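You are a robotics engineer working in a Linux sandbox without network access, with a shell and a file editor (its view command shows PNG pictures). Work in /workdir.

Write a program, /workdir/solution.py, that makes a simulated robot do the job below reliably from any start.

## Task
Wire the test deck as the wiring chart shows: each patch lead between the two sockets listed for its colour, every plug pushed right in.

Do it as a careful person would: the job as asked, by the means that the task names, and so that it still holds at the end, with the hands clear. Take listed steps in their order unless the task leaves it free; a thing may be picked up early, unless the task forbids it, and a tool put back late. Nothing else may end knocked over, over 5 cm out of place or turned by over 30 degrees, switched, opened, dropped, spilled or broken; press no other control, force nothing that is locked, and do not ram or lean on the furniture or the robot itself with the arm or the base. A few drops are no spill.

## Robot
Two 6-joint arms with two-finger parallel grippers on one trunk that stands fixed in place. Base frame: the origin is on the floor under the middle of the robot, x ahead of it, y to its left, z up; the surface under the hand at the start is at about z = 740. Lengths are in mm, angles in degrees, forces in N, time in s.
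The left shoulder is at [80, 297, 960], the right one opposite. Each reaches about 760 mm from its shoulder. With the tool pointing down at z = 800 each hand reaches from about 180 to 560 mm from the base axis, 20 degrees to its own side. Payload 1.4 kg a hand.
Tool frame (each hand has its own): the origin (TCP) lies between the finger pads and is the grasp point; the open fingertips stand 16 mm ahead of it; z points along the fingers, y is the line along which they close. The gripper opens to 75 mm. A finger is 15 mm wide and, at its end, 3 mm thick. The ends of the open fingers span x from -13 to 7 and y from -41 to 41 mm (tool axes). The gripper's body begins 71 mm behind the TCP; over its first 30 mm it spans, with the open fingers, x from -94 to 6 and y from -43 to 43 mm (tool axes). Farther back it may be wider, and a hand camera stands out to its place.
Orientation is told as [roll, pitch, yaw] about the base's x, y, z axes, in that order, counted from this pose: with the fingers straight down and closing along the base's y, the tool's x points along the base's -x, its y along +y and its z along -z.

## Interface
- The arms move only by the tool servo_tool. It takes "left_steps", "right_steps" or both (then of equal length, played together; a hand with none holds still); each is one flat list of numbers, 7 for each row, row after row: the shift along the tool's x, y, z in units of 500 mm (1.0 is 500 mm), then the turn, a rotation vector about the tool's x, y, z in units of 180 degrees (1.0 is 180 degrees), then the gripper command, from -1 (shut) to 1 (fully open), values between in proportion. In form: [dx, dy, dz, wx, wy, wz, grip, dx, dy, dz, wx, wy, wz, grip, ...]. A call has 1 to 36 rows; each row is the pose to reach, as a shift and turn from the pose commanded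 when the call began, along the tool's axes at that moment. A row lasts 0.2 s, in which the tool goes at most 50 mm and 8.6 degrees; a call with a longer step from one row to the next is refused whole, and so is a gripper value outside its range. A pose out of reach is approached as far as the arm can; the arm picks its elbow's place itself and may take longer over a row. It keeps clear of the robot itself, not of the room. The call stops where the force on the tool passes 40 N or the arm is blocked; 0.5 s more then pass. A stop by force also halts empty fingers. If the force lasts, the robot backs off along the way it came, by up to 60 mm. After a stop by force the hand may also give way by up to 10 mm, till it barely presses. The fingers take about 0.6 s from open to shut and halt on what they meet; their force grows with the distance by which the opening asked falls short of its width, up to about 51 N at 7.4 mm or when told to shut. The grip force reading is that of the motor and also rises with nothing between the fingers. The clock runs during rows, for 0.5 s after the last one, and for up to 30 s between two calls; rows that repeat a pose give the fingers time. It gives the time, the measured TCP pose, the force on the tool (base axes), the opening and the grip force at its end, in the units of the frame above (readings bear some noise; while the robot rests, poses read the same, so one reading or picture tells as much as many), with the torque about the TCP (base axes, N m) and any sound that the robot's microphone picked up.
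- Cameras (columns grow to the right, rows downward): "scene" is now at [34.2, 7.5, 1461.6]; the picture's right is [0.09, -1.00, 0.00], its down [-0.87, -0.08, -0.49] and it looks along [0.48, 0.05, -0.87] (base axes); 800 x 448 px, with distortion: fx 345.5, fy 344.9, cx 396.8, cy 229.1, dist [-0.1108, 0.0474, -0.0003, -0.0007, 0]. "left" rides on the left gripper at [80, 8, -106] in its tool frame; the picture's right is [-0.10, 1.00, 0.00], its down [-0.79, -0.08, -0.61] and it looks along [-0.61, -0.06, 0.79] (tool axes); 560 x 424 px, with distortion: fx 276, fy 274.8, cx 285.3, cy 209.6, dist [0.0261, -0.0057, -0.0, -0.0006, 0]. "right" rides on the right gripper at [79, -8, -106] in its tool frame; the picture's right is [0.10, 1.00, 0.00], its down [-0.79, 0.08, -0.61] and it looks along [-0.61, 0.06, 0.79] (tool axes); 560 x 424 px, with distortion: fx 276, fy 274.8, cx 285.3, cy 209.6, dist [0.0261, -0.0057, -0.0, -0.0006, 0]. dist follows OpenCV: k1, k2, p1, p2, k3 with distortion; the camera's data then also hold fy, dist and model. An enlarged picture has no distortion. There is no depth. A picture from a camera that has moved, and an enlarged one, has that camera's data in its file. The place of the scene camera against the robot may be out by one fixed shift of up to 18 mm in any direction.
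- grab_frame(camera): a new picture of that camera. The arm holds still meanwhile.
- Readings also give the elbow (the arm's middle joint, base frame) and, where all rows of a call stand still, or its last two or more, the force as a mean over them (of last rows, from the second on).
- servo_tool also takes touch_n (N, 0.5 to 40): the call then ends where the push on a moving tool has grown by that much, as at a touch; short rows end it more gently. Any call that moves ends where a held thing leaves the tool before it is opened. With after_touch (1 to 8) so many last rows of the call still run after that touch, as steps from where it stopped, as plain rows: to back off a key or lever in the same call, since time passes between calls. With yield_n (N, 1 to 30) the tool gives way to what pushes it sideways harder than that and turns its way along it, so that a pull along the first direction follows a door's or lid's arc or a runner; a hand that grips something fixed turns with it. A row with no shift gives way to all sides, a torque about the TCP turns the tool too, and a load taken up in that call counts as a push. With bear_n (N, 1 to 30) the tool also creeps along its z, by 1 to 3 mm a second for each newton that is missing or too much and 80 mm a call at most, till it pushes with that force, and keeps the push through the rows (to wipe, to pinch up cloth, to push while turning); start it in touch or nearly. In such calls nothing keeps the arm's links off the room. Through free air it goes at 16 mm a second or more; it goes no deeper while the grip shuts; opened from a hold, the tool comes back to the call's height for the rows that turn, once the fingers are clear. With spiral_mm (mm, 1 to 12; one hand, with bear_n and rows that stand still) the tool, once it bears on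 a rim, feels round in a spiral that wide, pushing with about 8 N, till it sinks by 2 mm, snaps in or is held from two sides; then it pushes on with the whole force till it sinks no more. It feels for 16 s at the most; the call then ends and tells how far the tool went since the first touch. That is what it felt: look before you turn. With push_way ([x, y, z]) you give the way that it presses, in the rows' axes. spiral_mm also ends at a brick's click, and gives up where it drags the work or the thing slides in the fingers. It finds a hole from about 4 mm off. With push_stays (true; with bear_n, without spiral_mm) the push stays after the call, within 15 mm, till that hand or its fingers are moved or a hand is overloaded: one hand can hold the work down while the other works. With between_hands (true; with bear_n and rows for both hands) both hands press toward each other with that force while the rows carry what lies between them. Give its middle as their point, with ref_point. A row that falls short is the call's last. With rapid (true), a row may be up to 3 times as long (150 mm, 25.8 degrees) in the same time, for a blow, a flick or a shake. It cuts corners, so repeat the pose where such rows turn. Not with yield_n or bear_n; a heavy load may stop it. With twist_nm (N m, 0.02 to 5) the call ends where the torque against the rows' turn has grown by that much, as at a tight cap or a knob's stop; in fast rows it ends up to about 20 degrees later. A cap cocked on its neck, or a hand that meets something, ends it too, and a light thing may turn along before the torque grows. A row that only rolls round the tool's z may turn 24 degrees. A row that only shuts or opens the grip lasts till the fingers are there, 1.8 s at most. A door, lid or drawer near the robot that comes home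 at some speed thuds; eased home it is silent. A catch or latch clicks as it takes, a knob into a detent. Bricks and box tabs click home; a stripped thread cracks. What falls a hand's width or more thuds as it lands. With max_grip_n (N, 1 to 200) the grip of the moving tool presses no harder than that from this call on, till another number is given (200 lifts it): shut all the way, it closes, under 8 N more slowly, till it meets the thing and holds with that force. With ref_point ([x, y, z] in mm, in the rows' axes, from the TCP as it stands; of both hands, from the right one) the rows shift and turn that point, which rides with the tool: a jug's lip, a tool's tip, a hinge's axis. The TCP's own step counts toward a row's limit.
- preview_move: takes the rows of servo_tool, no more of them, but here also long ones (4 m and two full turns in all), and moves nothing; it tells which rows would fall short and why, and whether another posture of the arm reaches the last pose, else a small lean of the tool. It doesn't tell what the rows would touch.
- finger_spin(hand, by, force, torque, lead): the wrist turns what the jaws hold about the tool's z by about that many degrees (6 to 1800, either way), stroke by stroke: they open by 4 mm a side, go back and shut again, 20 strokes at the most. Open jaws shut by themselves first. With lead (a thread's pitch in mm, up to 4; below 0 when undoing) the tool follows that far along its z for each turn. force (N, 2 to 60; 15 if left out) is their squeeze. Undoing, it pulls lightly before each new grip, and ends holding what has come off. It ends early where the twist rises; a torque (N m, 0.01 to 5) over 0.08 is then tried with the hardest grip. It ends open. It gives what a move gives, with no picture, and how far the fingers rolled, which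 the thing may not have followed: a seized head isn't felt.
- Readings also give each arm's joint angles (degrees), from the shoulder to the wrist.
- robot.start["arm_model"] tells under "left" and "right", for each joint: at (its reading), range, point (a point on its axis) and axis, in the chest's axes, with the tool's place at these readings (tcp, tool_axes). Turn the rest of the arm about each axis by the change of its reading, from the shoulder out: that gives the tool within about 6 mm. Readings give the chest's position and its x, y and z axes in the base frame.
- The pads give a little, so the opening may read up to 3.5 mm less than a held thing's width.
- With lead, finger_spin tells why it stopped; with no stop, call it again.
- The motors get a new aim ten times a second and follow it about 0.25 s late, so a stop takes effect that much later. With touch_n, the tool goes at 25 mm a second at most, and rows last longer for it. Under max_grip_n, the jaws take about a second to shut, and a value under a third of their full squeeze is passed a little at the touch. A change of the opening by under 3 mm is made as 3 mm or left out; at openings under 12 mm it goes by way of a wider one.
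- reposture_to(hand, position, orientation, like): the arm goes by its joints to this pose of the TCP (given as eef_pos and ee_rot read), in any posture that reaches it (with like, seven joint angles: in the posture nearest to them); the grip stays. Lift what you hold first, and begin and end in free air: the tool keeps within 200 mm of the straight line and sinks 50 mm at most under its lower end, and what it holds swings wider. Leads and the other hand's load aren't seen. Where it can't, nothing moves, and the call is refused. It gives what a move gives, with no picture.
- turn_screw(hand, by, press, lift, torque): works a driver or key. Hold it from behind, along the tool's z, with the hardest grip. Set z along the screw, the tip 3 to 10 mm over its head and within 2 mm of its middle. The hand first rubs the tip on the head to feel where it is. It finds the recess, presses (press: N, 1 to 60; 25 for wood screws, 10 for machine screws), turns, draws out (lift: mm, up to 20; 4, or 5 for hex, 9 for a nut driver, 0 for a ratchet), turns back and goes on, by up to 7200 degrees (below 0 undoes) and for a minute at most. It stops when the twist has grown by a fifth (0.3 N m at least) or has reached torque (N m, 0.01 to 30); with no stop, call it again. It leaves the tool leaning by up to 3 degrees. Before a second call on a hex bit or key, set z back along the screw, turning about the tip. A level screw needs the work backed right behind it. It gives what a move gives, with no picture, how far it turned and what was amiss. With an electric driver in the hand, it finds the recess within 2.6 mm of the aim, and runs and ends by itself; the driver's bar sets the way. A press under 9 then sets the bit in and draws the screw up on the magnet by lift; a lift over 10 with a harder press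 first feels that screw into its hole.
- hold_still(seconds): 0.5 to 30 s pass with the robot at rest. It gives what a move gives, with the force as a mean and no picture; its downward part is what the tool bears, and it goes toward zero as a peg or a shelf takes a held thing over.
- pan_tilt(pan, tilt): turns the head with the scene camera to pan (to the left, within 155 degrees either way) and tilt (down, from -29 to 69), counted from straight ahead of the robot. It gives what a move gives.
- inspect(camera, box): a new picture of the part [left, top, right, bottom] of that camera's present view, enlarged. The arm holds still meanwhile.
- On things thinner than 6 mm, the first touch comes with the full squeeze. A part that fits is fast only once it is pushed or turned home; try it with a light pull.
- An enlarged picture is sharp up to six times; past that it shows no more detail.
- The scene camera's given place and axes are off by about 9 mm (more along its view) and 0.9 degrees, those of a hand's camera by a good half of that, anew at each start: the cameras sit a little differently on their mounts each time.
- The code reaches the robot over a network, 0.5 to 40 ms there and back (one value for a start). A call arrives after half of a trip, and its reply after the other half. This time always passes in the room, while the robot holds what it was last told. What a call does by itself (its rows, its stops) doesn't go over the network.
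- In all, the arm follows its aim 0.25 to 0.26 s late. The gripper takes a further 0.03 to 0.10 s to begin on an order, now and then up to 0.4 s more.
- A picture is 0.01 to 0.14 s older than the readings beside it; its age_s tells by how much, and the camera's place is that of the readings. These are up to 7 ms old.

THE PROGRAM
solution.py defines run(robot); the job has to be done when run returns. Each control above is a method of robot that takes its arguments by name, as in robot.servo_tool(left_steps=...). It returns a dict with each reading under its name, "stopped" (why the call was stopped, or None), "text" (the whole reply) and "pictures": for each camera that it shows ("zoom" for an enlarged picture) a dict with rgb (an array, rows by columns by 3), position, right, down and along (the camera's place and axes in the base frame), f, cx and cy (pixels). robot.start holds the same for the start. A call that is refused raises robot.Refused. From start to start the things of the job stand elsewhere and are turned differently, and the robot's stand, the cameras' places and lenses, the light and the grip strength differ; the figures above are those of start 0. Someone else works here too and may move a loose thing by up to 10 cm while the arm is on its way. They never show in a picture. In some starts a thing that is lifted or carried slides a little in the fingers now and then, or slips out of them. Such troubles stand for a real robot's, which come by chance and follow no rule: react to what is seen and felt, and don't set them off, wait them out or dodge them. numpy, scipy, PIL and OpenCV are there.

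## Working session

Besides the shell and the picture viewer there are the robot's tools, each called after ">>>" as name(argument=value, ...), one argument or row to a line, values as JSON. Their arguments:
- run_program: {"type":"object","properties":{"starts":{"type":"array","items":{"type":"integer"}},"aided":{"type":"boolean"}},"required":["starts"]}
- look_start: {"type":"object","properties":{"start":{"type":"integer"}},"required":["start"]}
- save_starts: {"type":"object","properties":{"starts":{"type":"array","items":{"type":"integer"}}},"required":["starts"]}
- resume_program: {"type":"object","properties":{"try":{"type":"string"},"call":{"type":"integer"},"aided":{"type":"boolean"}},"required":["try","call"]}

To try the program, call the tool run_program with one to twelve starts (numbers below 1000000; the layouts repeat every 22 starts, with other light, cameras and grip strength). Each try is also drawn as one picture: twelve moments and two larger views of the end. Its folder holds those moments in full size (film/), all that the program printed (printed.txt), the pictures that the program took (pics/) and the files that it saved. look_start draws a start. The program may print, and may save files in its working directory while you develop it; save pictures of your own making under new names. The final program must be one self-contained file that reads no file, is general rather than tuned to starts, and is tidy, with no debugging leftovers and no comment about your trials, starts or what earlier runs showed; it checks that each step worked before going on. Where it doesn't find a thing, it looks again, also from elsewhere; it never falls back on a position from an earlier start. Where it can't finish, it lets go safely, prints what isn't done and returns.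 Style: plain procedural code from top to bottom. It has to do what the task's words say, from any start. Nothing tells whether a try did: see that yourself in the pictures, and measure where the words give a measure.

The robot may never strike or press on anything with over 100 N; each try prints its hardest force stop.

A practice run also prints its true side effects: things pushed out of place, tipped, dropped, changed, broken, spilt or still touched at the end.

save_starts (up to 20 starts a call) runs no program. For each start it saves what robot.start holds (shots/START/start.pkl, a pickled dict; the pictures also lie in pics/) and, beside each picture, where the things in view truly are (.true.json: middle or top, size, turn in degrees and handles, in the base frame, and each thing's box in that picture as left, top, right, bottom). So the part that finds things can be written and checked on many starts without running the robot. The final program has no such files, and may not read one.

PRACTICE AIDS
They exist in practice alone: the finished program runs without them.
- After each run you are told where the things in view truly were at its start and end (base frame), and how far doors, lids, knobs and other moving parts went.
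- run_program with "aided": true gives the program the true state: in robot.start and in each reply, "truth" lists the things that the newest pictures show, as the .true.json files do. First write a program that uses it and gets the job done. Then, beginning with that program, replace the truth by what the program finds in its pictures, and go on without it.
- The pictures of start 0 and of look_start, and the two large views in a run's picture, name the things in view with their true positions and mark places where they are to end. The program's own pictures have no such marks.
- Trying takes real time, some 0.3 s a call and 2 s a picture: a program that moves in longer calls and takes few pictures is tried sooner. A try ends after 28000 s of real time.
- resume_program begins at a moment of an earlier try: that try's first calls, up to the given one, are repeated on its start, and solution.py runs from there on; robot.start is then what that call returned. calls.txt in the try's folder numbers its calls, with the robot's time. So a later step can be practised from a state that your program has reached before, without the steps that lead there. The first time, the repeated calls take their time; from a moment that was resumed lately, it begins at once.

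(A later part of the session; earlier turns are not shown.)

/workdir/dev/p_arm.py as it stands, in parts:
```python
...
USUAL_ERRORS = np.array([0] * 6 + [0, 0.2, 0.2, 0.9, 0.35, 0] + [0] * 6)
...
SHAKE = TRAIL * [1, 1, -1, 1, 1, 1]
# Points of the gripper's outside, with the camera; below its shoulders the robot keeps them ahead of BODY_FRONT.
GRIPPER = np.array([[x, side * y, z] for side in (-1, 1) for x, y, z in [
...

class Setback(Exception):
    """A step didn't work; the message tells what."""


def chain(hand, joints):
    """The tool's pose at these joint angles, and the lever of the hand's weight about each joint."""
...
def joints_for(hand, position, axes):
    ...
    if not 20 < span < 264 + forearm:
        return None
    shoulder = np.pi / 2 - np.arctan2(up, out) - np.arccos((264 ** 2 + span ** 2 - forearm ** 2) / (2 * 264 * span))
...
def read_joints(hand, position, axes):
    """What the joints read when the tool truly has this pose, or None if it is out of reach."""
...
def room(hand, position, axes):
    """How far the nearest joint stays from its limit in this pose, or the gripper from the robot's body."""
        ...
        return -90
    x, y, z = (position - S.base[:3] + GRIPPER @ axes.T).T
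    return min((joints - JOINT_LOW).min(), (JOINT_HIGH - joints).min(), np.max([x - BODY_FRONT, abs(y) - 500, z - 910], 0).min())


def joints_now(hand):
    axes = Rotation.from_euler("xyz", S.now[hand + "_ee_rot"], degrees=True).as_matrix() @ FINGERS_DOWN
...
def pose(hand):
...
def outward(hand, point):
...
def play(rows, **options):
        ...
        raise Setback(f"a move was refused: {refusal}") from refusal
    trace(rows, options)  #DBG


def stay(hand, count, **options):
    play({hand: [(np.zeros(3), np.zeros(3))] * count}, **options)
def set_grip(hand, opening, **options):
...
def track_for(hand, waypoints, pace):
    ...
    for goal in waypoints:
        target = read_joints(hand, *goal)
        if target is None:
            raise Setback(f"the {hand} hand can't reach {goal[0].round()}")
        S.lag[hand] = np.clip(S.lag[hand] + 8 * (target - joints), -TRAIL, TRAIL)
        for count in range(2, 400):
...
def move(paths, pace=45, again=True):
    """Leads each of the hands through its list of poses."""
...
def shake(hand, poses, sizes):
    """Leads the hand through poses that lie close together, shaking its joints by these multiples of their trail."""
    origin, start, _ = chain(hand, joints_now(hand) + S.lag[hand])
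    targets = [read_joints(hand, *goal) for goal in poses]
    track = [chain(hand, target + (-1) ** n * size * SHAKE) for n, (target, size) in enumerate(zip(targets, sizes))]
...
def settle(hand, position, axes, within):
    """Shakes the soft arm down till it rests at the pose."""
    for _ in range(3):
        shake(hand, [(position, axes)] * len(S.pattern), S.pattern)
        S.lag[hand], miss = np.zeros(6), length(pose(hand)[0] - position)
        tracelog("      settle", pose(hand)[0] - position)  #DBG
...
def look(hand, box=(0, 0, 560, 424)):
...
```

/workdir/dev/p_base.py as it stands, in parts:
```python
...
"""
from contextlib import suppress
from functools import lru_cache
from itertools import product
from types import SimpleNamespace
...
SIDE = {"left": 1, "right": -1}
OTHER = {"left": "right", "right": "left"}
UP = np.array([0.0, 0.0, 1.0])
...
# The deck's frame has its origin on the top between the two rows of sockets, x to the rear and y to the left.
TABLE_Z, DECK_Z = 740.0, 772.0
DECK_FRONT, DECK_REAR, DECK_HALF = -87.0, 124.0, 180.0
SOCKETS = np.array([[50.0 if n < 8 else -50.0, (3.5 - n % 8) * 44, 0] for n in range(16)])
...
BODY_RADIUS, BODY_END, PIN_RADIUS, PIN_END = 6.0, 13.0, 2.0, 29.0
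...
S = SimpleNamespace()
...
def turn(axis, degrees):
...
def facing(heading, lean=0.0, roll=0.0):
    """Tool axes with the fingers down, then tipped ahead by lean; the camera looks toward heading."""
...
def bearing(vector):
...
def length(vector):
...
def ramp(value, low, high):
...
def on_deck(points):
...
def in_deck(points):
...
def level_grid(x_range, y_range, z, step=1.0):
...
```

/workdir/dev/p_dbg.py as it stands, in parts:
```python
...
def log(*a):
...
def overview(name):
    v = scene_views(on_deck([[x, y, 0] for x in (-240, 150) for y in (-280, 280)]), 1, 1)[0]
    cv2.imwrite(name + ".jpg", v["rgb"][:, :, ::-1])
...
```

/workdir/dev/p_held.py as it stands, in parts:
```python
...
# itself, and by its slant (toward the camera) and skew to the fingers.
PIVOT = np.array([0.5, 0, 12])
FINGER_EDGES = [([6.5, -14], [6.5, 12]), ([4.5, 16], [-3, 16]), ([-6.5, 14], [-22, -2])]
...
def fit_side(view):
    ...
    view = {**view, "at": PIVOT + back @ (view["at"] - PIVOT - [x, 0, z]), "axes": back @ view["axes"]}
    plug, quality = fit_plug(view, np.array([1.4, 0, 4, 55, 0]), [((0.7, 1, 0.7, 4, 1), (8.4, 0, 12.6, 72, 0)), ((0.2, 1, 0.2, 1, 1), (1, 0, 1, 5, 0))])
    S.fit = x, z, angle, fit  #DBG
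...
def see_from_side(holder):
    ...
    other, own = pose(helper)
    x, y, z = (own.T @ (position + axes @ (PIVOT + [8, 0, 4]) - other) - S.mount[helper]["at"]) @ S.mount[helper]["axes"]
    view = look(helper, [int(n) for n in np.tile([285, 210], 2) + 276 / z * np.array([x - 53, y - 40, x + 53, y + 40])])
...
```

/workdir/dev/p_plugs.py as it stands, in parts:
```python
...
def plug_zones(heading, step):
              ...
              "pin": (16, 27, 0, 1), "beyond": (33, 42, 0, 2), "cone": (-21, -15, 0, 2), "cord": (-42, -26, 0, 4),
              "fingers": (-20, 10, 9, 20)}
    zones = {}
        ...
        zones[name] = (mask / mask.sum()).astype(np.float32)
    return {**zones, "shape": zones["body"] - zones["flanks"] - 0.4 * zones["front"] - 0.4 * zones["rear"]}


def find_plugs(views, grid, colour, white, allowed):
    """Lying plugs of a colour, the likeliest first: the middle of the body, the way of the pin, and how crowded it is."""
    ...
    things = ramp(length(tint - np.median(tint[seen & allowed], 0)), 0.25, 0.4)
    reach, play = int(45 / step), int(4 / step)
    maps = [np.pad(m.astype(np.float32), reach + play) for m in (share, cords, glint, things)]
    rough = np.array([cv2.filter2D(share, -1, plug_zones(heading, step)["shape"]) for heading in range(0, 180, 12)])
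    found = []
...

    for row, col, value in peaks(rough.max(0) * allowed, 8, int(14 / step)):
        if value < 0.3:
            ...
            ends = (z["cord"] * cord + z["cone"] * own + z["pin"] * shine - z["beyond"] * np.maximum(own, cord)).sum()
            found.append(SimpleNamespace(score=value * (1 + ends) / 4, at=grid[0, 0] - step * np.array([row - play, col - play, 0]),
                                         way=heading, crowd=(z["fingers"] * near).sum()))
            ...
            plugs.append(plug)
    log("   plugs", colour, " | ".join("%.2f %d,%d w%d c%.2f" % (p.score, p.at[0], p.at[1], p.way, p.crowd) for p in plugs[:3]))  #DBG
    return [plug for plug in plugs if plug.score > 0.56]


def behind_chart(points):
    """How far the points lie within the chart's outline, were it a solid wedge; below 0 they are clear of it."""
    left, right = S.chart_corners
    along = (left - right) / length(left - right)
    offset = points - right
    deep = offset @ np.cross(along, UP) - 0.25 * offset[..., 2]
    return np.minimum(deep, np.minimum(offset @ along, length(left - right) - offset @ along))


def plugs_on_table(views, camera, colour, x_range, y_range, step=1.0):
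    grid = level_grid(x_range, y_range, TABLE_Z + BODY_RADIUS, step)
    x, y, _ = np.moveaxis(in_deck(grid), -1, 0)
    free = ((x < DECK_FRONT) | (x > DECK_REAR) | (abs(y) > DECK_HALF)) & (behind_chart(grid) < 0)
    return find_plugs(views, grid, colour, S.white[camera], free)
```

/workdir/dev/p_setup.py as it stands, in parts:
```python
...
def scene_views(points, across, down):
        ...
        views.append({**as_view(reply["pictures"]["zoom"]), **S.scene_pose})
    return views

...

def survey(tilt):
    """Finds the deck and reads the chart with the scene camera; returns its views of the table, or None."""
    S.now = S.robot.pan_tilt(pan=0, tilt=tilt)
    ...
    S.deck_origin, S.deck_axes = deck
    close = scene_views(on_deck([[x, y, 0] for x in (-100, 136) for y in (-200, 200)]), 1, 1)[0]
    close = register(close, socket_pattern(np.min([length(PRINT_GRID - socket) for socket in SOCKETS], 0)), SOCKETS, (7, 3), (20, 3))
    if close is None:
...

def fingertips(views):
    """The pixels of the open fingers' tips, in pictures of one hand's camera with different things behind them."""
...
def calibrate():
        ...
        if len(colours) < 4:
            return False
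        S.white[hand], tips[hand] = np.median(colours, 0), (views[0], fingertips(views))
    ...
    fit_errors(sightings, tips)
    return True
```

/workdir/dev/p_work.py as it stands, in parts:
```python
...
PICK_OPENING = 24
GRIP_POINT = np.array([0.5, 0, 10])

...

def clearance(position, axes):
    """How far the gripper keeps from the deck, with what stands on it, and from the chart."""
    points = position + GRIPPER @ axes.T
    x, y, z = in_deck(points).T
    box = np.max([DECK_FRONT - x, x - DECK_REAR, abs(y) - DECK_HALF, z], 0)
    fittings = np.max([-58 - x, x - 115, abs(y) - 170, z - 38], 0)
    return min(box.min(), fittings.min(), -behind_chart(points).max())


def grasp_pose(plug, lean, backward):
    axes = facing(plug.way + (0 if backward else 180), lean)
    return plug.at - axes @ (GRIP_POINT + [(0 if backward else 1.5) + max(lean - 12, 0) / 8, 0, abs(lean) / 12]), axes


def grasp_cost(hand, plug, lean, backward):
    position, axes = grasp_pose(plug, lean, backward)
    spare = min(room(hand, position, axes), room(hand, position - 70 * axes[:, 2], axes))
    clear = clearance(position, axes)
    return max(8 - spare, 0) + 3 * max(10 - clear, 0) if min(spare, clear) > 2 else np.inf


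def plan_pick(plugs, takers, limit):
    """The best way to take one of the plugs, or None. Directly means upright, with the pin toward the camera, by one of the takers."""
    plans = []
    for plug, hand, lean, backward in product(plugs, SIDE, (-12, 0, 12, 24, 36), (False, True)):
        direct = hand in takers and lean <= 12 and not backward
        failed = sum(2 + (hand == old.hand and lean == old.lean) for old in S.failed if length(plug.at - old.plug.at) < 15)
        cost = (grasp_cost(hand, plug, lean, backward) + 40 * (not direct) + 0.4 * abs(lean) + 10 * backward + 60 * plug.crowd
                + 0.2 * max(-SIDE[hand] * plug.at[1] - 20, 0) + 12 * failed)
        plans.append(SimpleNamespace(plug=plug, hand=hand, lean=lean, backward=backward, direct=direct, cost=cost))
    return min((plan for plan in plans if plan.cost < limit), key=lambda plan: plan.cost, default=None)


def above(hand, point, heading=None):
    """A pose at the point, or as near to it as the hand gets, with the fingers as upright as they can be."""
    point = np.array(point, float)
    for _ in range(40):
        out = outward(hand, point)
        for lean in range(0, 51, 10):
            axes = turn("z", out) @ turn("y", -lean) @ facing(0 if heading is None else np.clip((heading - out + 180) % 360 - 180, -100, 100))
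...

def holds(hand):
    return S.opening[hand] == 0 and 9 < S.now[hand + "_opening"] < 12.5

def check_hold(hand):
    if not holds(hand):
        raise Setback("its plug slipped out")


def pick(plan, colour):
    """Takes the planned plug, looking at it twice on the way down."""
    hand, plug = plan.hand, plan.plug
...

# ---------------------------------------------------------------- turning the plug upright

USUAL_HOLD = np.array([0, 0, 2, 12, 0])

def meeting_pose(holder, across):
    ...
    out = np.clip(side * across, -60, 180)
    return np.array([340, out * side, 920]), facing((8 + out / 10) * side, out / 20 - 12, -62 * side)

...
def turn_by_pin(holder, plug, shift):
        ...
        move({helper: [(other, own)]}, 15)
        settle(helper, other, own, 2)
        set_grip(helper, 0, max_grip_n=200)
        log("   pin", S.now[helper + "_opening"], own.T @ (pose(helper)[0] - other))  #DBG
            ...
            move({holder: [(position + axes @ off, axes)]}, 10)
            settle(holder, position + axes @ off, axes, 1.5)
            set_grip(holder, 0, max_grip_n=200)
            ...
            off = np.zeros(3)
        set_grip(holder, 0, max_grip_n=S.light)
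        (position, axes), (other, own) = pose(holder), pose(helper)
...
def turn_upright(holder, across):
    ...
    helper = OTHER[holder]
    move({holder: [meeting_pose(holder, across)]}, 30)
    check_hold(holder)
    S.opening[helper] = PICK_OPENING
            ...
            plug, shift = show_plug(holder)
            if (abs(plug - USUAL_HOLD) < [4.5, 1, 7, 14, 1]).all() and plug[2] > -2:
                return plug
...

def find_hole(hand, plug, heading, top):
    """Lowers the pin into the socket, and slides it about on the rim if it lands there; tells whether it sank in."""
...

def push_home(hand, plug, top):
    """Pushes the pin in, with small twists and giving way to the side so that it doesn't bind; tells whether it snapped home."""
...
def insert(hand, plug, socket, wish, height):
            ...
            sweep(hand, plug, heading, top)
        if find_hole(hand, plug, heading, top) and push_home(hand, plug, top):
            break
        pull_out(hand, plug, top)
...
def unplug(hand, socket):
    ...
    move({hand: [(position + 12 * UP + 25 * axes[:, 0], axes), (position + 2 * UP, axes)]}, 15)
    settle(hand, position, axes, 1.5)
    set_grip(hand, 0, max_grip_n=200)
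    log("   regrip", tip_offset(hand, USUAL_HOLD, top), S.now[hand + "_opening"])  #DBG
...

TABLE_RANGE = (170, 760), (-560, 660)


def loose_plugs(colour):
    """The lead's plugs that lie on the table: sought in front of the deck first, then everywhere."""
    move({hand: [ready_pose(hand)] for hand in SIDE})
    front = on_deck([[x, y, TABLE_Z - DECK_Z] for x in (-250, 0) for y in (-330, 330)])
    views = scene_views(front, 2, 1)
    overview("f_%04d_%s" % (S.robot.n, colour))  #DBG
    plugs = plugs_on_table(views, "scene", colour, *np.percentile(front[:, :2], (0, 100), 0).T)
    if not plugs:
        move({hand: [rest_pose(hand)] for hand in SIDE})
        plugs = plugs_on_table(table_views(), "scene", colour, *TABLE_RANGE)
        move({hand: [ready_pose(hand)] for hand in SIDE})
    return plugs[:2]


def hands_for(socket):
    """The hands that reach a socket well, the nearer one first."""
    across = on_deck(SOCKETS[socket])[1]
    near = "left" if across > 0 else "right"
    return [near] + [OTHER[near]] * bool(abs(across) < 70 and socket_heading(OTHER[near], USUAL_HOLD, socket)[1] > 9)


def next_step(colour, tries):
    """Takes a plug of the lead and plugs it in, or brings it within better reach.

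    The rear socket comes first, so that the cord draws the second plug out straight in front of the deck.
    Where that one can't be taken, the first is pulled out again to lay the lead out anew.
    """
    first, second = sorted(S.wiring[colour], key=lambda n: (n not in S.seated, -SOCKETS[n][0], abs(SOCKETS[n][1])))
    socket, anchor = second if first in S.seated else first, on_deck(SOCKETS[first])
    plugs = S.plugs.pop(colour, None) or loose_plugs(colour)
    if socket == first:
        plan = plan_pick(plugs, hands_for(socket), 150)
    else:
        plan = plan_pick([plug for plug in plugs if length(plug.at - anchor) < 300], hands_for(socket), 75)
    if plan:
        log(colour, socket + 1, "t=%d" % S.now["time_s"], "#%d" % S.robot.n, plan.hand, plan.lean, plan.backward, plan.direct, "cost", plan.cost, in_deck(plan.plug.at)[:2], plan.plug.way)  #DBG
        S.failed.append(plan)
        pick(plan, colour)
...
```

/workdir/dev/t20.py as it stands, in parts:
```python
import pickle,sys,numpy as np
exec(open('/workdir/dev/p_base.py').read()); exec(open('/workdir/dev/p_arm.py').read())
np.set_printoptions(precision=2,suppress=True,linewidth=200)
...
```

```bash
cd /workdir; python3 - <<'E'
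s=open('dev/p_arm.py').read()
a=s.index("# Points of the gripper's outside"); b=s.index("class Setback")
s=s[:a]+'''# Points of the gripper's outside; below its shoulders the robot keeps them ahead of BODY_FRONT.
GRIPPER = np.array([[x, side * y, z] for side in (-1, 1) for x, y, z in [
    (7, 16, 16), (-6, 16, 16), (7, 20, 0), (-20, 20, 0), (7, 26, -20), (-36, 26, -20), (-60, 34, -50),
    (7, 45, -71), (-45, 45, -71), (-94, 45, -71), (-94, 45, -101), (-90, 45, -170)]])
CAMERA = np.array([100, 0, -100])
BODY_FRONT = 164


'''+s[b:]
s=s.replace('''    x, y, z = (position - S.base[:3] + GRIPPER @ axes.T).T
''','''    position, axes, _ = chain(hand, joints)
    x, y, z = np.vstack([position + GRIPPER @ axes.T, position + axes @ CAMERA + [60, 0, 0]]).T
''')
s=s.replace('''def joints_now(hand):''','''def joints_at(hand, goal):
    joints = read_joints(hand, *goal)
    if joints is None:
        raise Setback(f"the {hand} hand can't reach {goal[0].round()}")
    return joints


def joints_now(hand):''')
s=s.replace('''        target = read_joints(hand, *goal)
        if target is None:
            raise Setback(f"the {hand} hand can't reach {goal[0].round()}")
''','''        target = joints_at(hand, goal)
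''')
s=s.replace("targets = [read_joints(hand, *goal) for goal in poses]","targets = [joints_at(hand, goal) for goal in poses]")
s=s.replace('''    trace(rows, options)  #DBG
''','''    trace(rows, options)  #DBG
    if S.now["stopped"] or "bear_n" in options:
        S.lag.update(dict.fromkeys(rows, np.zeros(6)))
''')
s=s.replace('''        shake(hand, [(position, axes)] * len(S.pattern), S.pattern)
''','''        shake(hand, [(position, axes)] * 10, [0, *np.linspace(2.5, 0.8, 8), 0])
''')
s=s.replace('''    """Shakes the soft arm down till it rests at the pose."""''','''    """Shakes the soft arm into the pose, which it has nearly reached."""''')
s=s.replace('''    return origin''','''    return origin''')
# the move returns the planned track only
open('dev/p_arm.py','w').write(s)

s=open('dev/p_held.py').read()
s=s.replace("PIVOT = np.array([0.5, 0, 12])","PIVOT = np.array([-3, 0, 10.5])")
s=s.replace("np.array([1.4, 0, 4, 55, 0])","np.array([1.4, 0, 6, 55, 0])")
s=s.replace("PIVOT + [8, 0, 4]","PIVOT + [11, 0, 7]")
open('dev/p_held.py','w').write(s)

s=open('dev/p_plugs.py').read()
s=s.replace('''              "fingers": (-20, 10, 9, 20)}''','''              "fingers": (-20, 10, 9, 20), "core": (-16, 16, 0, 1)}''')
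s=s.replace('''    return {**zones, "shape": zones["body"] - zones["flanks"] - 0.4 * zones["front"] - 0.4 * zones["rear"]}''',
'''    return {**zones, "shape": zones["body"] - zones["flanks"] - 0.4 * zones["front"] - 0.4 * zones["rear"], "line": zones["core"] - zones["flanks"]}''')
a=s.index("def find_plugs("); b=s.index("    reach, play = int(45")
s=s[:a]+'''def behind_chart(points):
    """How far the points lie within the chart's outline, were it a solid wedge; below 0 they are clear of it."""
    left, right = S.chart_corners
    along = (left - right) / length(left - right)
    offset = points - right
    deep = offset @ np.cross(along, UP) - 0.25 * offset[..., 2]
    return np.minimum(deep, np.minimum(offset @ along, length(left - right) - offset @ along))


def map_table(views, camera, colour, bounds, step=1.0):
    """Maps of the table within the bounds: where it is free, has the lead's colour, glints, or has anything lying on it."""
    grid = level_grid(*bounds, TABLE_Z + BODY_RADIUS, step)
    x, y, _ = np.moveaxis(in_deck(grid), -1, 0)
    picture, seen = sample(views, grid)
    picture /= S.white[camera]
    free = seen & ((x < DECK_FRONT) | (x > DECK_REAR) | (abs(y) > DECK_HALF)) & (behind_chart(grid) < 0) & (grid[..., 0] > TABLE_FRONT)
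    coarse = np.clip(cv2.resize(picture.mean(2), None, fx=step / 4, fy=step / 4, interpolation=cv2.INTER_AREA) * 120, 1, 255)
    surround = cv2.resize(cv2.medianBlur(coarse.astype(np.uint8), 15), picture.shape[1::-1]) / 120
    share = (colour_share(picture, colour, surround) * seen).astype(np.float32)
    disc = cv2.getStructuringElement(cv2.MORPH_ELLIPSE, (int(3.5 / step) * 2 + 1,) * 2)
    cords = cv2.dilate(cv2.morphologyEx(share, cv2.MORPH_TOPHAT, disc), disc)
    glint = cv2.dilate(ramp(cv2.morphologyEx(picture.min(2), cv2.MORPH_TOPHAT, disc) / surround, 0.1, 0.4), np.ones((3, 3)))
    tint = np.log(cv2.blur(picture, (3, 3)) + 0.05)
    tint -= 0.7 * tint.mean(2, keepdims=True)
    things = ramp(length(tint - np.median(tint[free | ~free.any()], 0)), 0.25, 0.4).astype(np.float32)
    return SimpleNamespace(grid=grid, step=step, free=free, share=share, cords=cords, glint=glint, things=things)


def find_plugs(table, least=0.56):
    """Lying plugs, the likeliest first: the middle of the body, the way of the pin, and how crowded it is."""
    step = table.step
'''+s[b:]
s=s.replace("for m in (share, cords, glint, things)]","for m in (table.share, table.cords, table.glint, table.things)]")
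s=s.replace("cv2.filter2D(share, -1,","cv2.filter2D(table.share, -1,").replace("rough.max(0) * allowed","rough.max(0) * table.free")
s=s.replace("at=grid[0, 0] -","at=table.grid[0, 0] -")
s=s.replace('''log("   plugs", colour,''','''log("   plugs", S.colour,''')
a=s.index("    return [plug for plug in plugs if plug.score > 0.56]")
s=s[:a]+'''    return [plug for plug in plugs if plug.score > least]


def find_cords(table, least=0.5):
    """Straight pieces of cord, told as plugs are."""
    zones = [plug_zones(heading, table.step) for heading in range(0, 180, 12)]
    lines = np.array([cv2.filter2D(table.share, -1, zone["line"]) for zone in zones])
    crowd = cv2.blur(table.things * (1 - table.cords), (int(36 / table.step),) * 2)
    return [SimpleNamespace(at=table.grid[row, col], way=12 * lines[:, row, col].argmax(), crowd=crowd[row, col])
            for row, col, value in peaks(lines.max(0) * table.free, 10, int(20 / table.step)) if value > least]
'''
open('dev/p_plugs.py','w').write(s)
s=open('dev/p_base.py').read()
s=s.replace("TABLE_Z, DECK_Z = 740.0, 772.0","TABLE_Z, DECK_Z, TABLE_FRONT = 740.0, 772.0, 185.0")
open('dev/p_base.py','w').write(s)

s=open('dev/p_work.py').read()
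a=s.index("def clearance("); b=s.index("def above(")
s=s[:a]+'''def clearance(position, axes):
    """How far the gripper keeps from the deck, with what stands on it, and from the chart."""
    points = position + np.vstack([GRIPPER, CAMERA]) @ axes.T
    x, y, z = in_deck(points).T
    box = np.max([DECK_FRONT - x, x - DECK_REAR, abs(y) - DECK_HALF, z], 0)
    fittings = np.max([-58 - x, x - 115, abs(y) - 170, z - 38], 0)
    return min(box.min(), fittings.min(), -behind_chart(points).max())


def grasp_pose(plan):
    axes = facing(plan.plug.way + (0 if plan.backward else 180), plan.lean, plan.roll)
    return plan.plug.at - axes @ (GRIP_POINT + [max(plan.lean - 12, 0) / 8, 0, abs(plan.lean) / 12 + abs(plan.roll) / 10]), axes


def is_direct(plan):
    """Whether the grasp lets the hand go on to plug in: it serves the socket and is upright, with the pin toward its camera."""
    return plan.hand in plan.takers and plan.lean <= 12 and not plan.backward


def grasp_cost(plan):
    position, axes = grasp_pose(plan)
    spare = min(room(plan.hand, position, axes), room(plan.hand, position - 70 * axes[:, 2], axes))
    clear = clearance(position, axes)
    if min(spare, clear) < 2:
        return np.inf
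    failed = sum(2 + (plan.hand == old.hand and plan.lean == old.lean) for old in S.failed if length(plan.plug.at - old.plug.at) < 15)
    return (1.5 * max(9 - spare, 0) + 3 * max(10 - clear, 0) + 40 * (not is_direct(plan)) + 10 * plan.backward + 60 * plan.plug.crowd
            + 0.02 * plan.lean ** 2 + 0.4 * abs(plan.roll) + 0.2 * max(-SIDE[plan.hand] * plan.plug.at[1] - 20, 0) + 12 * failed)


def plan_pick(plugs, takers, limit, finder=find_plugs):
    """The best way to take one of the plugs, or None."""
    plans = [SimpleNamespace(plug=plug, hand=hand, lean=lean, roll=roll, backward=backward, takers=takers, finder=finder)
             for plug, hand, lean, roll, backward in product(plugs, SIDE, range(-24, 37, 12), (-15, 0, 15), (False, True))]
    best = min(plans, key=grasp_cost, default=None)
    return best if best and grasp_cost(best) < limit else None


'''+s[b:]
s=s.replace("GRIP_POINT = np.array([0.5, 0, 10])","GRIP_POINT = np.array([1.5, 0, 10])")
a=s.index("def holds("); b=s.index("# ---------------------------------------------------------------- turning the plug upright")
s=s[:a]+'''def check_hold(hand, least=9):
    if not least < S.now[hand + "_opening"] < 12.5:
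        raise Setback("its plug isn't between the fingers")


def pick(plan, colour):
    """Takes the planned plug or piece of cord, looking at it twice on the way down."""
    hand, (position, axes) = plan.hand, grasp_pose(plan)
    S.opening[hand] = 40
    path = [above(hand, [*(position - 70 * axes[:, 2])[:2], 940], bearing(-axes[:, 0])), (position - 70 * axes[:, 2], axes)]
    move({hand: path, OTHER[hand]: [ready_pose(OTHER[hand])]})
    for within, step, height in ((90, 1.0, 32), (55, 0.5, 14)):
        old = plan.plug
        seen = plan.finder(map_table([look(hand)], hand, colour, old.at[:2, None] + [-within, within], step), 0.35)
        seen = [new for new in seen if length(new.at - old.at) < within / 3 and abs(np.cos(np.radians(new.way - old.way))) > 0.8]
        if not seen:
            raise Setback("it wasn't where it had been seen")
        plan.plug = seen[0]
        plan.backward ^= np.cos(np.radians(plan.plug.way - old.way)) < 0
        position, axes = grasp_pose(plan)
        S.opening[hand] = PICK_OPENING if height < 20 else 40
        move({hand: [(position - height * axes[:, 2], axes)]}, 20)
    settle(hand, position - 14 * axes[:, 2], axes, 4)
    shake(hand, [(position - height * axes[:, 2], axes) for height in (12, 9, 6, 4, 2, 0, -1, -1)], [2] * 7 + [0])
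    log("   down", axes.T @ (pose(hand)[0] - position))  #DBG
    set_grip(hand, 0, max_grip_n=200)
    log("   grip", S.now[hand + "_opening"], S.now[hand + "_gripper_force"])  #DBG
    check_hold(hand, 9 if is_direct(plan) else 1)
    move({hand: [(position + 40 * UP, axes)]}, 20)


def rise(hand, z):
    position, axes = pose(hand)
    if position[2] < z - 20:
        move({hand: [(position + 20 * UP, axes), above(hand, [*position[:2], z], bearing(-axes[:, 0]))]}, 25)


def lay_out(hand, across, side, overhang):
    """Lifts the held plug till the other one hangs free, sets that one down and drags it along the deck's front.

    It comes to lie this far across, with its pin toward that side; overhang is how far ahead of the hand it hangs.
    """
    rise(hand, 900)
    start = pose(hand)[0]
    x, y, _ = in_deck(start)
    path = [above(hand, [*start[:2], 1090], 0)]
    if abs(y) > DECK_HALF and x > DECK_FRONT:
        path.append(above(hand, on_deck([STRIP - overhang, np.sign(y) * max(abs(y), DECK_HALF + 100), 1090 - DECK_Z]), 0))
    setting = [above(hand, on_deck([STRIP - overhang, across + side * out, z - DECK_Z]), 0) for out, z in ((70, 1090), (60, 1040), (0, 990), (-195, 930))]
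    move({hand: path + setting[:1] * 8}, 25)
    move({hand: setting[1:]}, 20)
    check_hold(hand, 1)


def put_down(hand, across, heading, z):
    """Opens the hand at this height in front of the deck, and lifts it clear."""
    position, axes = above(hand, on_deck([STRIP, across, z - DECK_Z]), heading)
    move({hand: [above(hand, [*position[:2], 880], heading), (position, axes)]}, 20)
    set_grip(hand, PICK_OPENING)
    rise(hand, 950)


'''+s[b:]
s=s.replace("USUAL_HOLD = np.array([0, 0, 2, 12, 0])","USUAL_HOLD = np.array([0, 0, 5.5, 12, 0])")
s=s.replace("np.array([340, out * side, 920])","np.array([340, out * side, 930])")
s=s.replace("        settle(helper, other, own, 2)\n","        settle(helper, other, own, 2.5)\n")
s=s.replace("settle(holder, position + axes @ off, axes, 1.5)","settle(holder, position + axes @ off, axes, 2)")
s=s.replace("max_grip_n=S.light","max_grip_n=6")
s=s.replace("(abs(plug - USUAL_HOLD) < [4.5, 1, 7, 14, 1]).all() and plug[2] > -2:","(abs(plug - USUAL_HOLD) < [5, 1, 5.5, 14, 1]).all():")
s=s.replace("    move({holder: [meeting_pose(holder, across)]}, 30)\n","    rise(holder, 890)\n    move({holder: [meeting_pose(holder, across)]}, 25)\n")
a=s.index("def find_hole("); b=s.index("def push_home(")
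s=s[:a]+'''def find_hole(hand, plug, heading, top, sunk):
    """Lowers the pin onto the socket and, unless it sinks this deep, rubs it about in a spiral till it drops in.

    The soft arm gives way outward as far as upward, so the aim goes inward as it presses down.
    """
    inward = -turn("z", outward(hand, top))[:, 0]
    settle(hand, *socket_pose(plug, heading, top, 4), 1.5)
    log("   aim", tip_offset(hand, plug, top) @ turn("z", heading), heading, outward(hand, top))  #DBG
    gaps = [*np.linspace(4, -7, 13), -7]
    shake(hand, [socket_pose(plug, heading, top + (0.5 + 0.7 * max(0.7 - gap, 0)) * inward, gap) for gap in gaps], [2.3] * 13 + [0])
    rim = tip_offset(hand, plug, top)[2]
    log("   in", tip_offset(hand, plug, top) @ turn("z", heading), S.now[hand + "_contact_force"])  #DBG
    for inner, outer in ((0.5, 3.5), (2.5, 5.5)):
        if tip_offset(hand, plug, top)[2] < max(sunk, rim - 2):
            return
        spiral = [radius * turn("z", 37 * n)[:, 0] for n, radius in enumerate(np.linspace(inner, outer, 33))] + [0, 0]
        shake(hand, [socket_pose(plug, heading, top + 5.5 * inward + shift, rim - 6) for shift in spiral], [2.5] * 34 + [0])
        log("   feel", tip_offset(hand, plug, top) @ turn("z", heading), S.now[hand + "_contact_force"])  #DBG


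'''+s[b:]
s=s.replace('''        if find_hole(hand, plug, heading, top) and push_home(hand, plug, top):
''','''        find_hole(hand, plug, heading, top, -3.3 if attempt else -1.5)
        if push_home(hand, plug, top):
''')
s=s.replace("    settle(hand, position, axes, 1.5)\n    set_grip(hand, 0","    settle(hand, position, axes, 2)\n    set_grip(hand, 0")
s=s.replace('''    if not holds(hand):
        set_grip(hand, PICK_OPENING)
        raise Setback("the fingers didn't close on its seated plug")
    pull_out(hand, USUAL_HOLD, top)
''','''    try:
        check_hold(hand)
        pull_out(hand, USUAL_HOLD, top)
    except Setback:
        set_grip(hand, PICK_OPENING)
        raise
''')
a=s.index("TABLE_RANGE = ")
s=s[:a]+'''TABLE_RANGE = (170, 760), (-560, 660)


def table_maps(colour):
    """Maps of the table, each from a further search: the front by the scene camera, all of it, and its sides by the hands' cameras."""
    move({hand: [ready_pose(hand)] for hand in SIDE})
    front = on_deck([[x, y, TABLE_Z - DECK_Z] for x in (-250, 20) for y in (-400, 400)])
    overview("f_%04d_%s" % (S.robot.n, colour))  #DBG
    yield map_table(scene_views(front, 3, 1), "scene", colour, np.percentile(front[:, :2], (0, 100), 0).T)
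    move({hand: [rest_pose(hand)] for hand in SIDE})
    yield map_table(table_views(), "scene", colour, TABLE_RANGE)
    for hand, side in SIDE.items():
        views = []
        for x, y in ((230, 60), (250, 380), (450, 380)):
            move({hand: [above(hand, [x, y * side, 950], 0)]})
            views.append(look(hand))
        move({hand: [ready_pose(hand)]})
        yield map_table(views, hand, colour, TABLE_RANGE)


def hands_for(socket):
    """The hands that reach a socket well, the nearer one first."""
    across = on_deck(SOCKETS[socket])[1]
    near = "left" if across > 0 else "right"
    return [near] + [OTHER[near]] * bool(abs(across) < 70 and socket_heading(OTHER[near], USUAL_HOLD, socket)[1] > 9)


def resting_place(socket, taker):
    """How far across the deck the loose plug of a lead should lie while its other plug is in this socket."""
    row, across, _ = SOCKETS[socket]
    return across + SIDE[taker] * (100 if row > 0 else 175)


def take_loose_lead(colour, takers):
    """Picks up a lead that isn't plugged in anywhere, by a plug or else by its cord; gives the plan that it followed."""
    tables = []
    for table in table_maps(colour):
        tables.append(table)
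        plugs = find_plugs(table)[:2]
        plan = plan_pick(plugs, takers, 110 if len(plugs) + len(tables) > 2 else 40)
        if plan:
            break
    else:
        plan = plan_pick([cord for table in tables[1:] for cord in find_cords(table)], [], 200, find_cords)
    if plan is None:
        raise Setback("no part of it was found where a hand can take it")
    return take(plan, colour)


def take(plan, colour):
    """Picks as planned, and keeps the plan in mind if that fails."""
    log(colour, "t=%d" % S.now["time_s"], "#%d" % S.robot.n, plan.hand, plan.lean, plan.roll, plan.backward, is_direct(plan), plan.finder.__name__, "cost", grasp_cost(plan), in_deck(plan.plug.at)[:2], plan.plug.way)  #DBG
    S.failed.append(copy(plan))
    pick(plan, colour)
    S.failed.pop()
    return plan


def plug_first(hand, colour, socket, tries):
    """Lays the held lead out so that its other plug can be taken later, and plugs the held one in."""
    takers = hands_for(sum(S.wiring[colour]) - socket)
    taker = hand if hand in takers else takers[0]
    lay_out(hand, resting_place(socket, taker) + SIDE[taker] * (0, 0, 30, -25, 55)[tries % 5], SIDE[taker], 40)
    insert(hand, turn_upright(hand, on_deck(SOCKETS[socket])[1]), socket, 20 * SIDE[taker], 60)


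def begin_lead(colour, tries):
    """Plugs one end of a loose lead in, front row first, or else lays the lead out for a hand that can do so."""
    sockets = S.wiring[colour]
    takers = [hand for hand in hands_for(sockets[0]) if hand in hands_for(sockets[1])] or list(SIDE)
    plan = take_loose_lead(colour, takers)
    hand = plan.hand
    if is_direct(plan):
        plug_first(hand, colour, min(sockets, key=lambda n: (SOCKETS[n][0], -SIDE[hand] * SOCKETS[n][1])), tries)
    else:
        side = SIDE[hand if hand in takers else OTHER[hand]]
        across = side * (180 if hand in takers else 50) - S.deck_origin[1]
        lay_out(hand, across, side, 0 if plan.finder is find_cords else -40 if plan.backward else 40)
        put_down(hand, across - 300 * side, (-90 if plan.backward else 90) * side, 768)


def end_lead(colour, tries):
    """Plugs the loose end of a lead in. Where that can't be taken, the other end comes out again to lay the lead out anew."""
    first, second = sorted(S.wiring[colour], key=lambda n: n not in S.seated)
    anchor, takers = on_deck(SOCKETS[first]), hands_for(second)
    plan = plan_pick([plug for plug in find_plugs(next(table_maps(colour)))[:2] if length(plug.at - anchor) < 300], takers, 75)
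    if plan is None:
        log(colour, "t=%d" % S.now["time_s"], "#%d" % S.robot.n, "UNPLUG")  #DBG
        hands = hands_for(first)
        hand = min(hands, key=lambda hand: (hand not in takers, -SIDE[hand] * SOCKETS[first][1]))
        unplug(hand, first)
        plug_first(hand, colour, first, tries)
    elif is_direct(take(plan, colour)):
        same_row = SOCKETS[first][0] == SOCKETS[second][0]
        wish = bearing(SOCKETS[first] - SOCKETS[second]) if same_row else None
        insert(plan.hand, turn_upright(plan.hand, anchor[1]), second, wish, 110)
    else:
        taker = plan.hand if plan.hand in takers else takers[0]
        rise(plan.hand, 860)
        put_down(plan.hand, resting_place(first, taker), (90 if plan.backward else -90) * SIDE[taker], 768)


def let_go(colour):
    """After a setback: lays down what a hand still holds, and takes both hands up and aside."""
    socket = min(S.wiring[colour], key=lambda n: (n not in S.seated, SOCKETS[n][0]))
    for hand in sorted(SIDE, key=S.opening.get, reverse=True):
        with suppress(Setback):
            if S.opening[hand] == 0 and S.now[hand + "_opening"] > 1:
                rise(hand, 900)
                across = resting_place(socket, hand) if socket in S.seated else SOCKETS[socket][1] - 110 * SIDE[hand]
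                put_down(hand, across, (-90 if socket in S.seated else 90) * SIDE[hand], 790)
        with suppress(Setback):
            set_grip(hand, PICK_OPENING)
            rise(hand, 970)
        with suppress(Setback):
            move({hand: [ready_pose(hand)]})


def wire(colour):
    for tries in range(8):
        seated = len(S.seated & set(S.wiring[colour]))
        if seated == 2:
            return
        S.colour = colour  #DBG
        save_state("st_%s_%d" % (colour, S.robot.n))  #DBG
        try:
            (end_lead if seated else begin_lead)(colour, tries)
        except Setback as setback:
            log("SETBACK", colour, "#%d" % S.robot.n, setback)  #DBG
            let_go(colour)


def lead_order():
    """The leads within the rear row first, those within the front row last, and the others from the middle outward."""
    def rank(colour):
        sockets = SOCKETS[list(S.wiring[colour])]
        return -sockets[:, 0].sum(), abs(sockets[sockets[:, 0].argmin(), 1])

    return sorted(S.wiring, key=rank)


def empty_sockets():
    """The sockets that look as they did before any plug was in."""
    move({hand: [ready_pose(hand)] for hand in SIDE})
    picture = grey(sample([deck_view()], on_deck(PRINT_GRID))[0])
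    likeness = []
    for row, col in np.round((PRINT_GRID[0, 0, :2] - SOCKETS[:, :2]) / PRINT_STEP).astype(int):
        likeness.append(cv2.matchTemplate(picture[row - 24:row + 24, col - 24:col + 24], S.deck_print[row - 20:row + 20, col - 20:col + 20], cv2.TM_CCOEFF_NORMED).max())
    log("   likeness", " ".join("%d%s" % (100 * x, "*" * (n in S.seated)) for n, x in enumerate(likeness)))  #DBG
    return set(np.flatnonzero(np.array(likeness) > 0.9))
'''
open('dev/p_work.py','w').write(s)

s=open('dev/p_setup.py').read()
s=s.replace('''def survey(tilt):
    """Finds the deck and reads the chart with the scene camera; returns its views of the table, or None."""''','''def deck_view():
    return scene_views(on_deck([[x, y, 0] for x in (-100, 136) for y in (-200, 200)]), 1, 1)[0]


def survey(tilt):
    """Finds the deck and reads the chart with the scene camera; tells whether that worked."""''')
s=s.replace('''    close = scene_views(on_deck([[x, y, 0] for x in (-100, 136) for y in (-200, 200)]), 1, 1)[0]
    close = register(close,''','''    close = register(deck_view(),''')
a=s.index("def survey"); b=s.index("def fingertips")
t=s[a:b].replace("return None","return False").replace("    return views","    return True")
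s=s[:a]+t+s[b:]
open('dev/p_setup.py','w').write(s)
s=open('dev/p_base.py').read()
s=s.replace("from contextlib import suppress\n","from contextlib import suppress\nfrom copy import copy\n")
open('dev/p_base.py','w').write(s)
E
cat > dev/p_run.py <<'E'


def run(robot):
    S.robot, S.now, S.white, S.mount, S.seated, S.failed = robot, robot.start, {}, {}, set(), []
    S.robot, S.t0 = Counted(robot), time.time()  #DBG
    S.errors, S.base = dict.fromkeys(SIDE, USUAL_ERRORS), np.zeros(4)
    S.opening, S.lag = dict.fromkeys(SIDE, 75), dict.fromkeys(SIDE, np.zeros(6))
    for tilt in (58, 52, 64):
        with suppress(Setback):
            move({hand: [rest_pose(hand)] for hand in SIDE})
            if survey(tilt) and calibrate():
                break
    else:
        print("Nothing is wired: the deck or its chart couldn't be made out.")
        return
    log("calls", S.robot.n, time.time() - S.t0, "deck", S.deck_origin, bearing(S.deck_axes[:, 0]))  #DBG
    for _ in range(3):
        if _: break  #DBG
        for colour in lead_order():
            if not S.seated >= set(S.wiring[colour]):
                wire(colour)
                with suppress(Setback):
                    S.seated -= empty_sockets()
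                overview("o_%04d_%s" % (S.robot.n, colour))  #DBG
    log("END", "calls", S.robot.n, time.time() - S.t0, "missing", sorted(n + 1 for n in set(range(16)) - S.seated))  #DBG
    for colour, sockets in S.wiring.items():
        for socket in set(sockets) - S.seated:
            print(f"Not done: the {colour} lead isn't in socket {socket + 1}.")
E
sed -i 's/for x in (-240, 150) for y in (-280, 280)/for x in (-240, 150) for y in (-380, 380)/' dev/p_dbg.py
dev/mk.sh dbg run; grep -n "holds(\|plugs_on_table\|S.plugs\|grasp_pose(" solution.py; sed -n '/^def read_chart/,/^$/p' dev/p_chart.py | tail -22; python3 -m pyflakes solution.py 2>&1 | head
```

```text
1412 solution.py
826:def grasp_pose(plan):
837:    position, axes = grasp_pose(plan)
875:    hand, (position, axes) = plan.hand, grasp_pose(plan)
887:        position, axes = grasp_pose(plan)
    legend /= np.median(legend.reshape(-1, 3), 0)
    shades, numbers = [], []
    for x, y in cells.astype(int):
        shades.append(np.median(legend[y - 25:y + 25, x - 15:x + 15].reshape(-1, 3), 0))
        ink = ink_of(legend[y - 10:y + 54, x + 36:x + 246])
        boxes = cv2.connectedComponentsWithStats((ink > 0.5).astype(np.uint8))[2]
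        dashes = [box for box in boxes[1:] if box[3] < 16 and box[2] > 7 and 18 < box[1] < 45]
        if not dashes:
            return None
        numbers += [number_shape(half) for half in np.hsplit(ink, [dashes[0][0] + dashes[0][2] // 2])]
    printed = [number_shape(ink_of(sample(views, on_deck(socket + level_grid((-28, -10), (-13, 13), 0, 1 / 3)))[0])) for socket in SOCKETS]
    likeness = np.array([[a @ b - 0.3 * abs(np.log(p / q)) for b, q in printed] for a, p in numbers])
    rows, sockets = linear_sum_assignment(-likeness)
    fits = np.array([colour_share(np.array([shades]), colour, 0.7)[0] for colour in COLOURS])
    _, fields = linear_sum_assignment(-fits)
    log('chart', likeness[rows, sockets].min(), (likeness.argmax(1) == sockets).all(), fits[range(8), fields].min())  #DBG
    if likeness[rows, sockets].min() < 0.5:
        return None
    ends = cv2.perspectiveTransform(np.array([[[20.0, 280], [1230, 280]]]), np.linalg.inv(square))[0]
    on_plane = np.array([grid[0, 0] + (grid[0, 1] - grid[0, 0]) * u + (grid[1, 0] - grid[0, 0]) * v for u, v in ends])
    corners = onto_level(views[0], project(views[0], on_plane), TABLE_Z)
    return {colour: tuple(sockets[2 * n:2 * n + 2]) for colour, n in zip(COLOURS, fields)}, corners
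python3.13: No module named pyflakes
```

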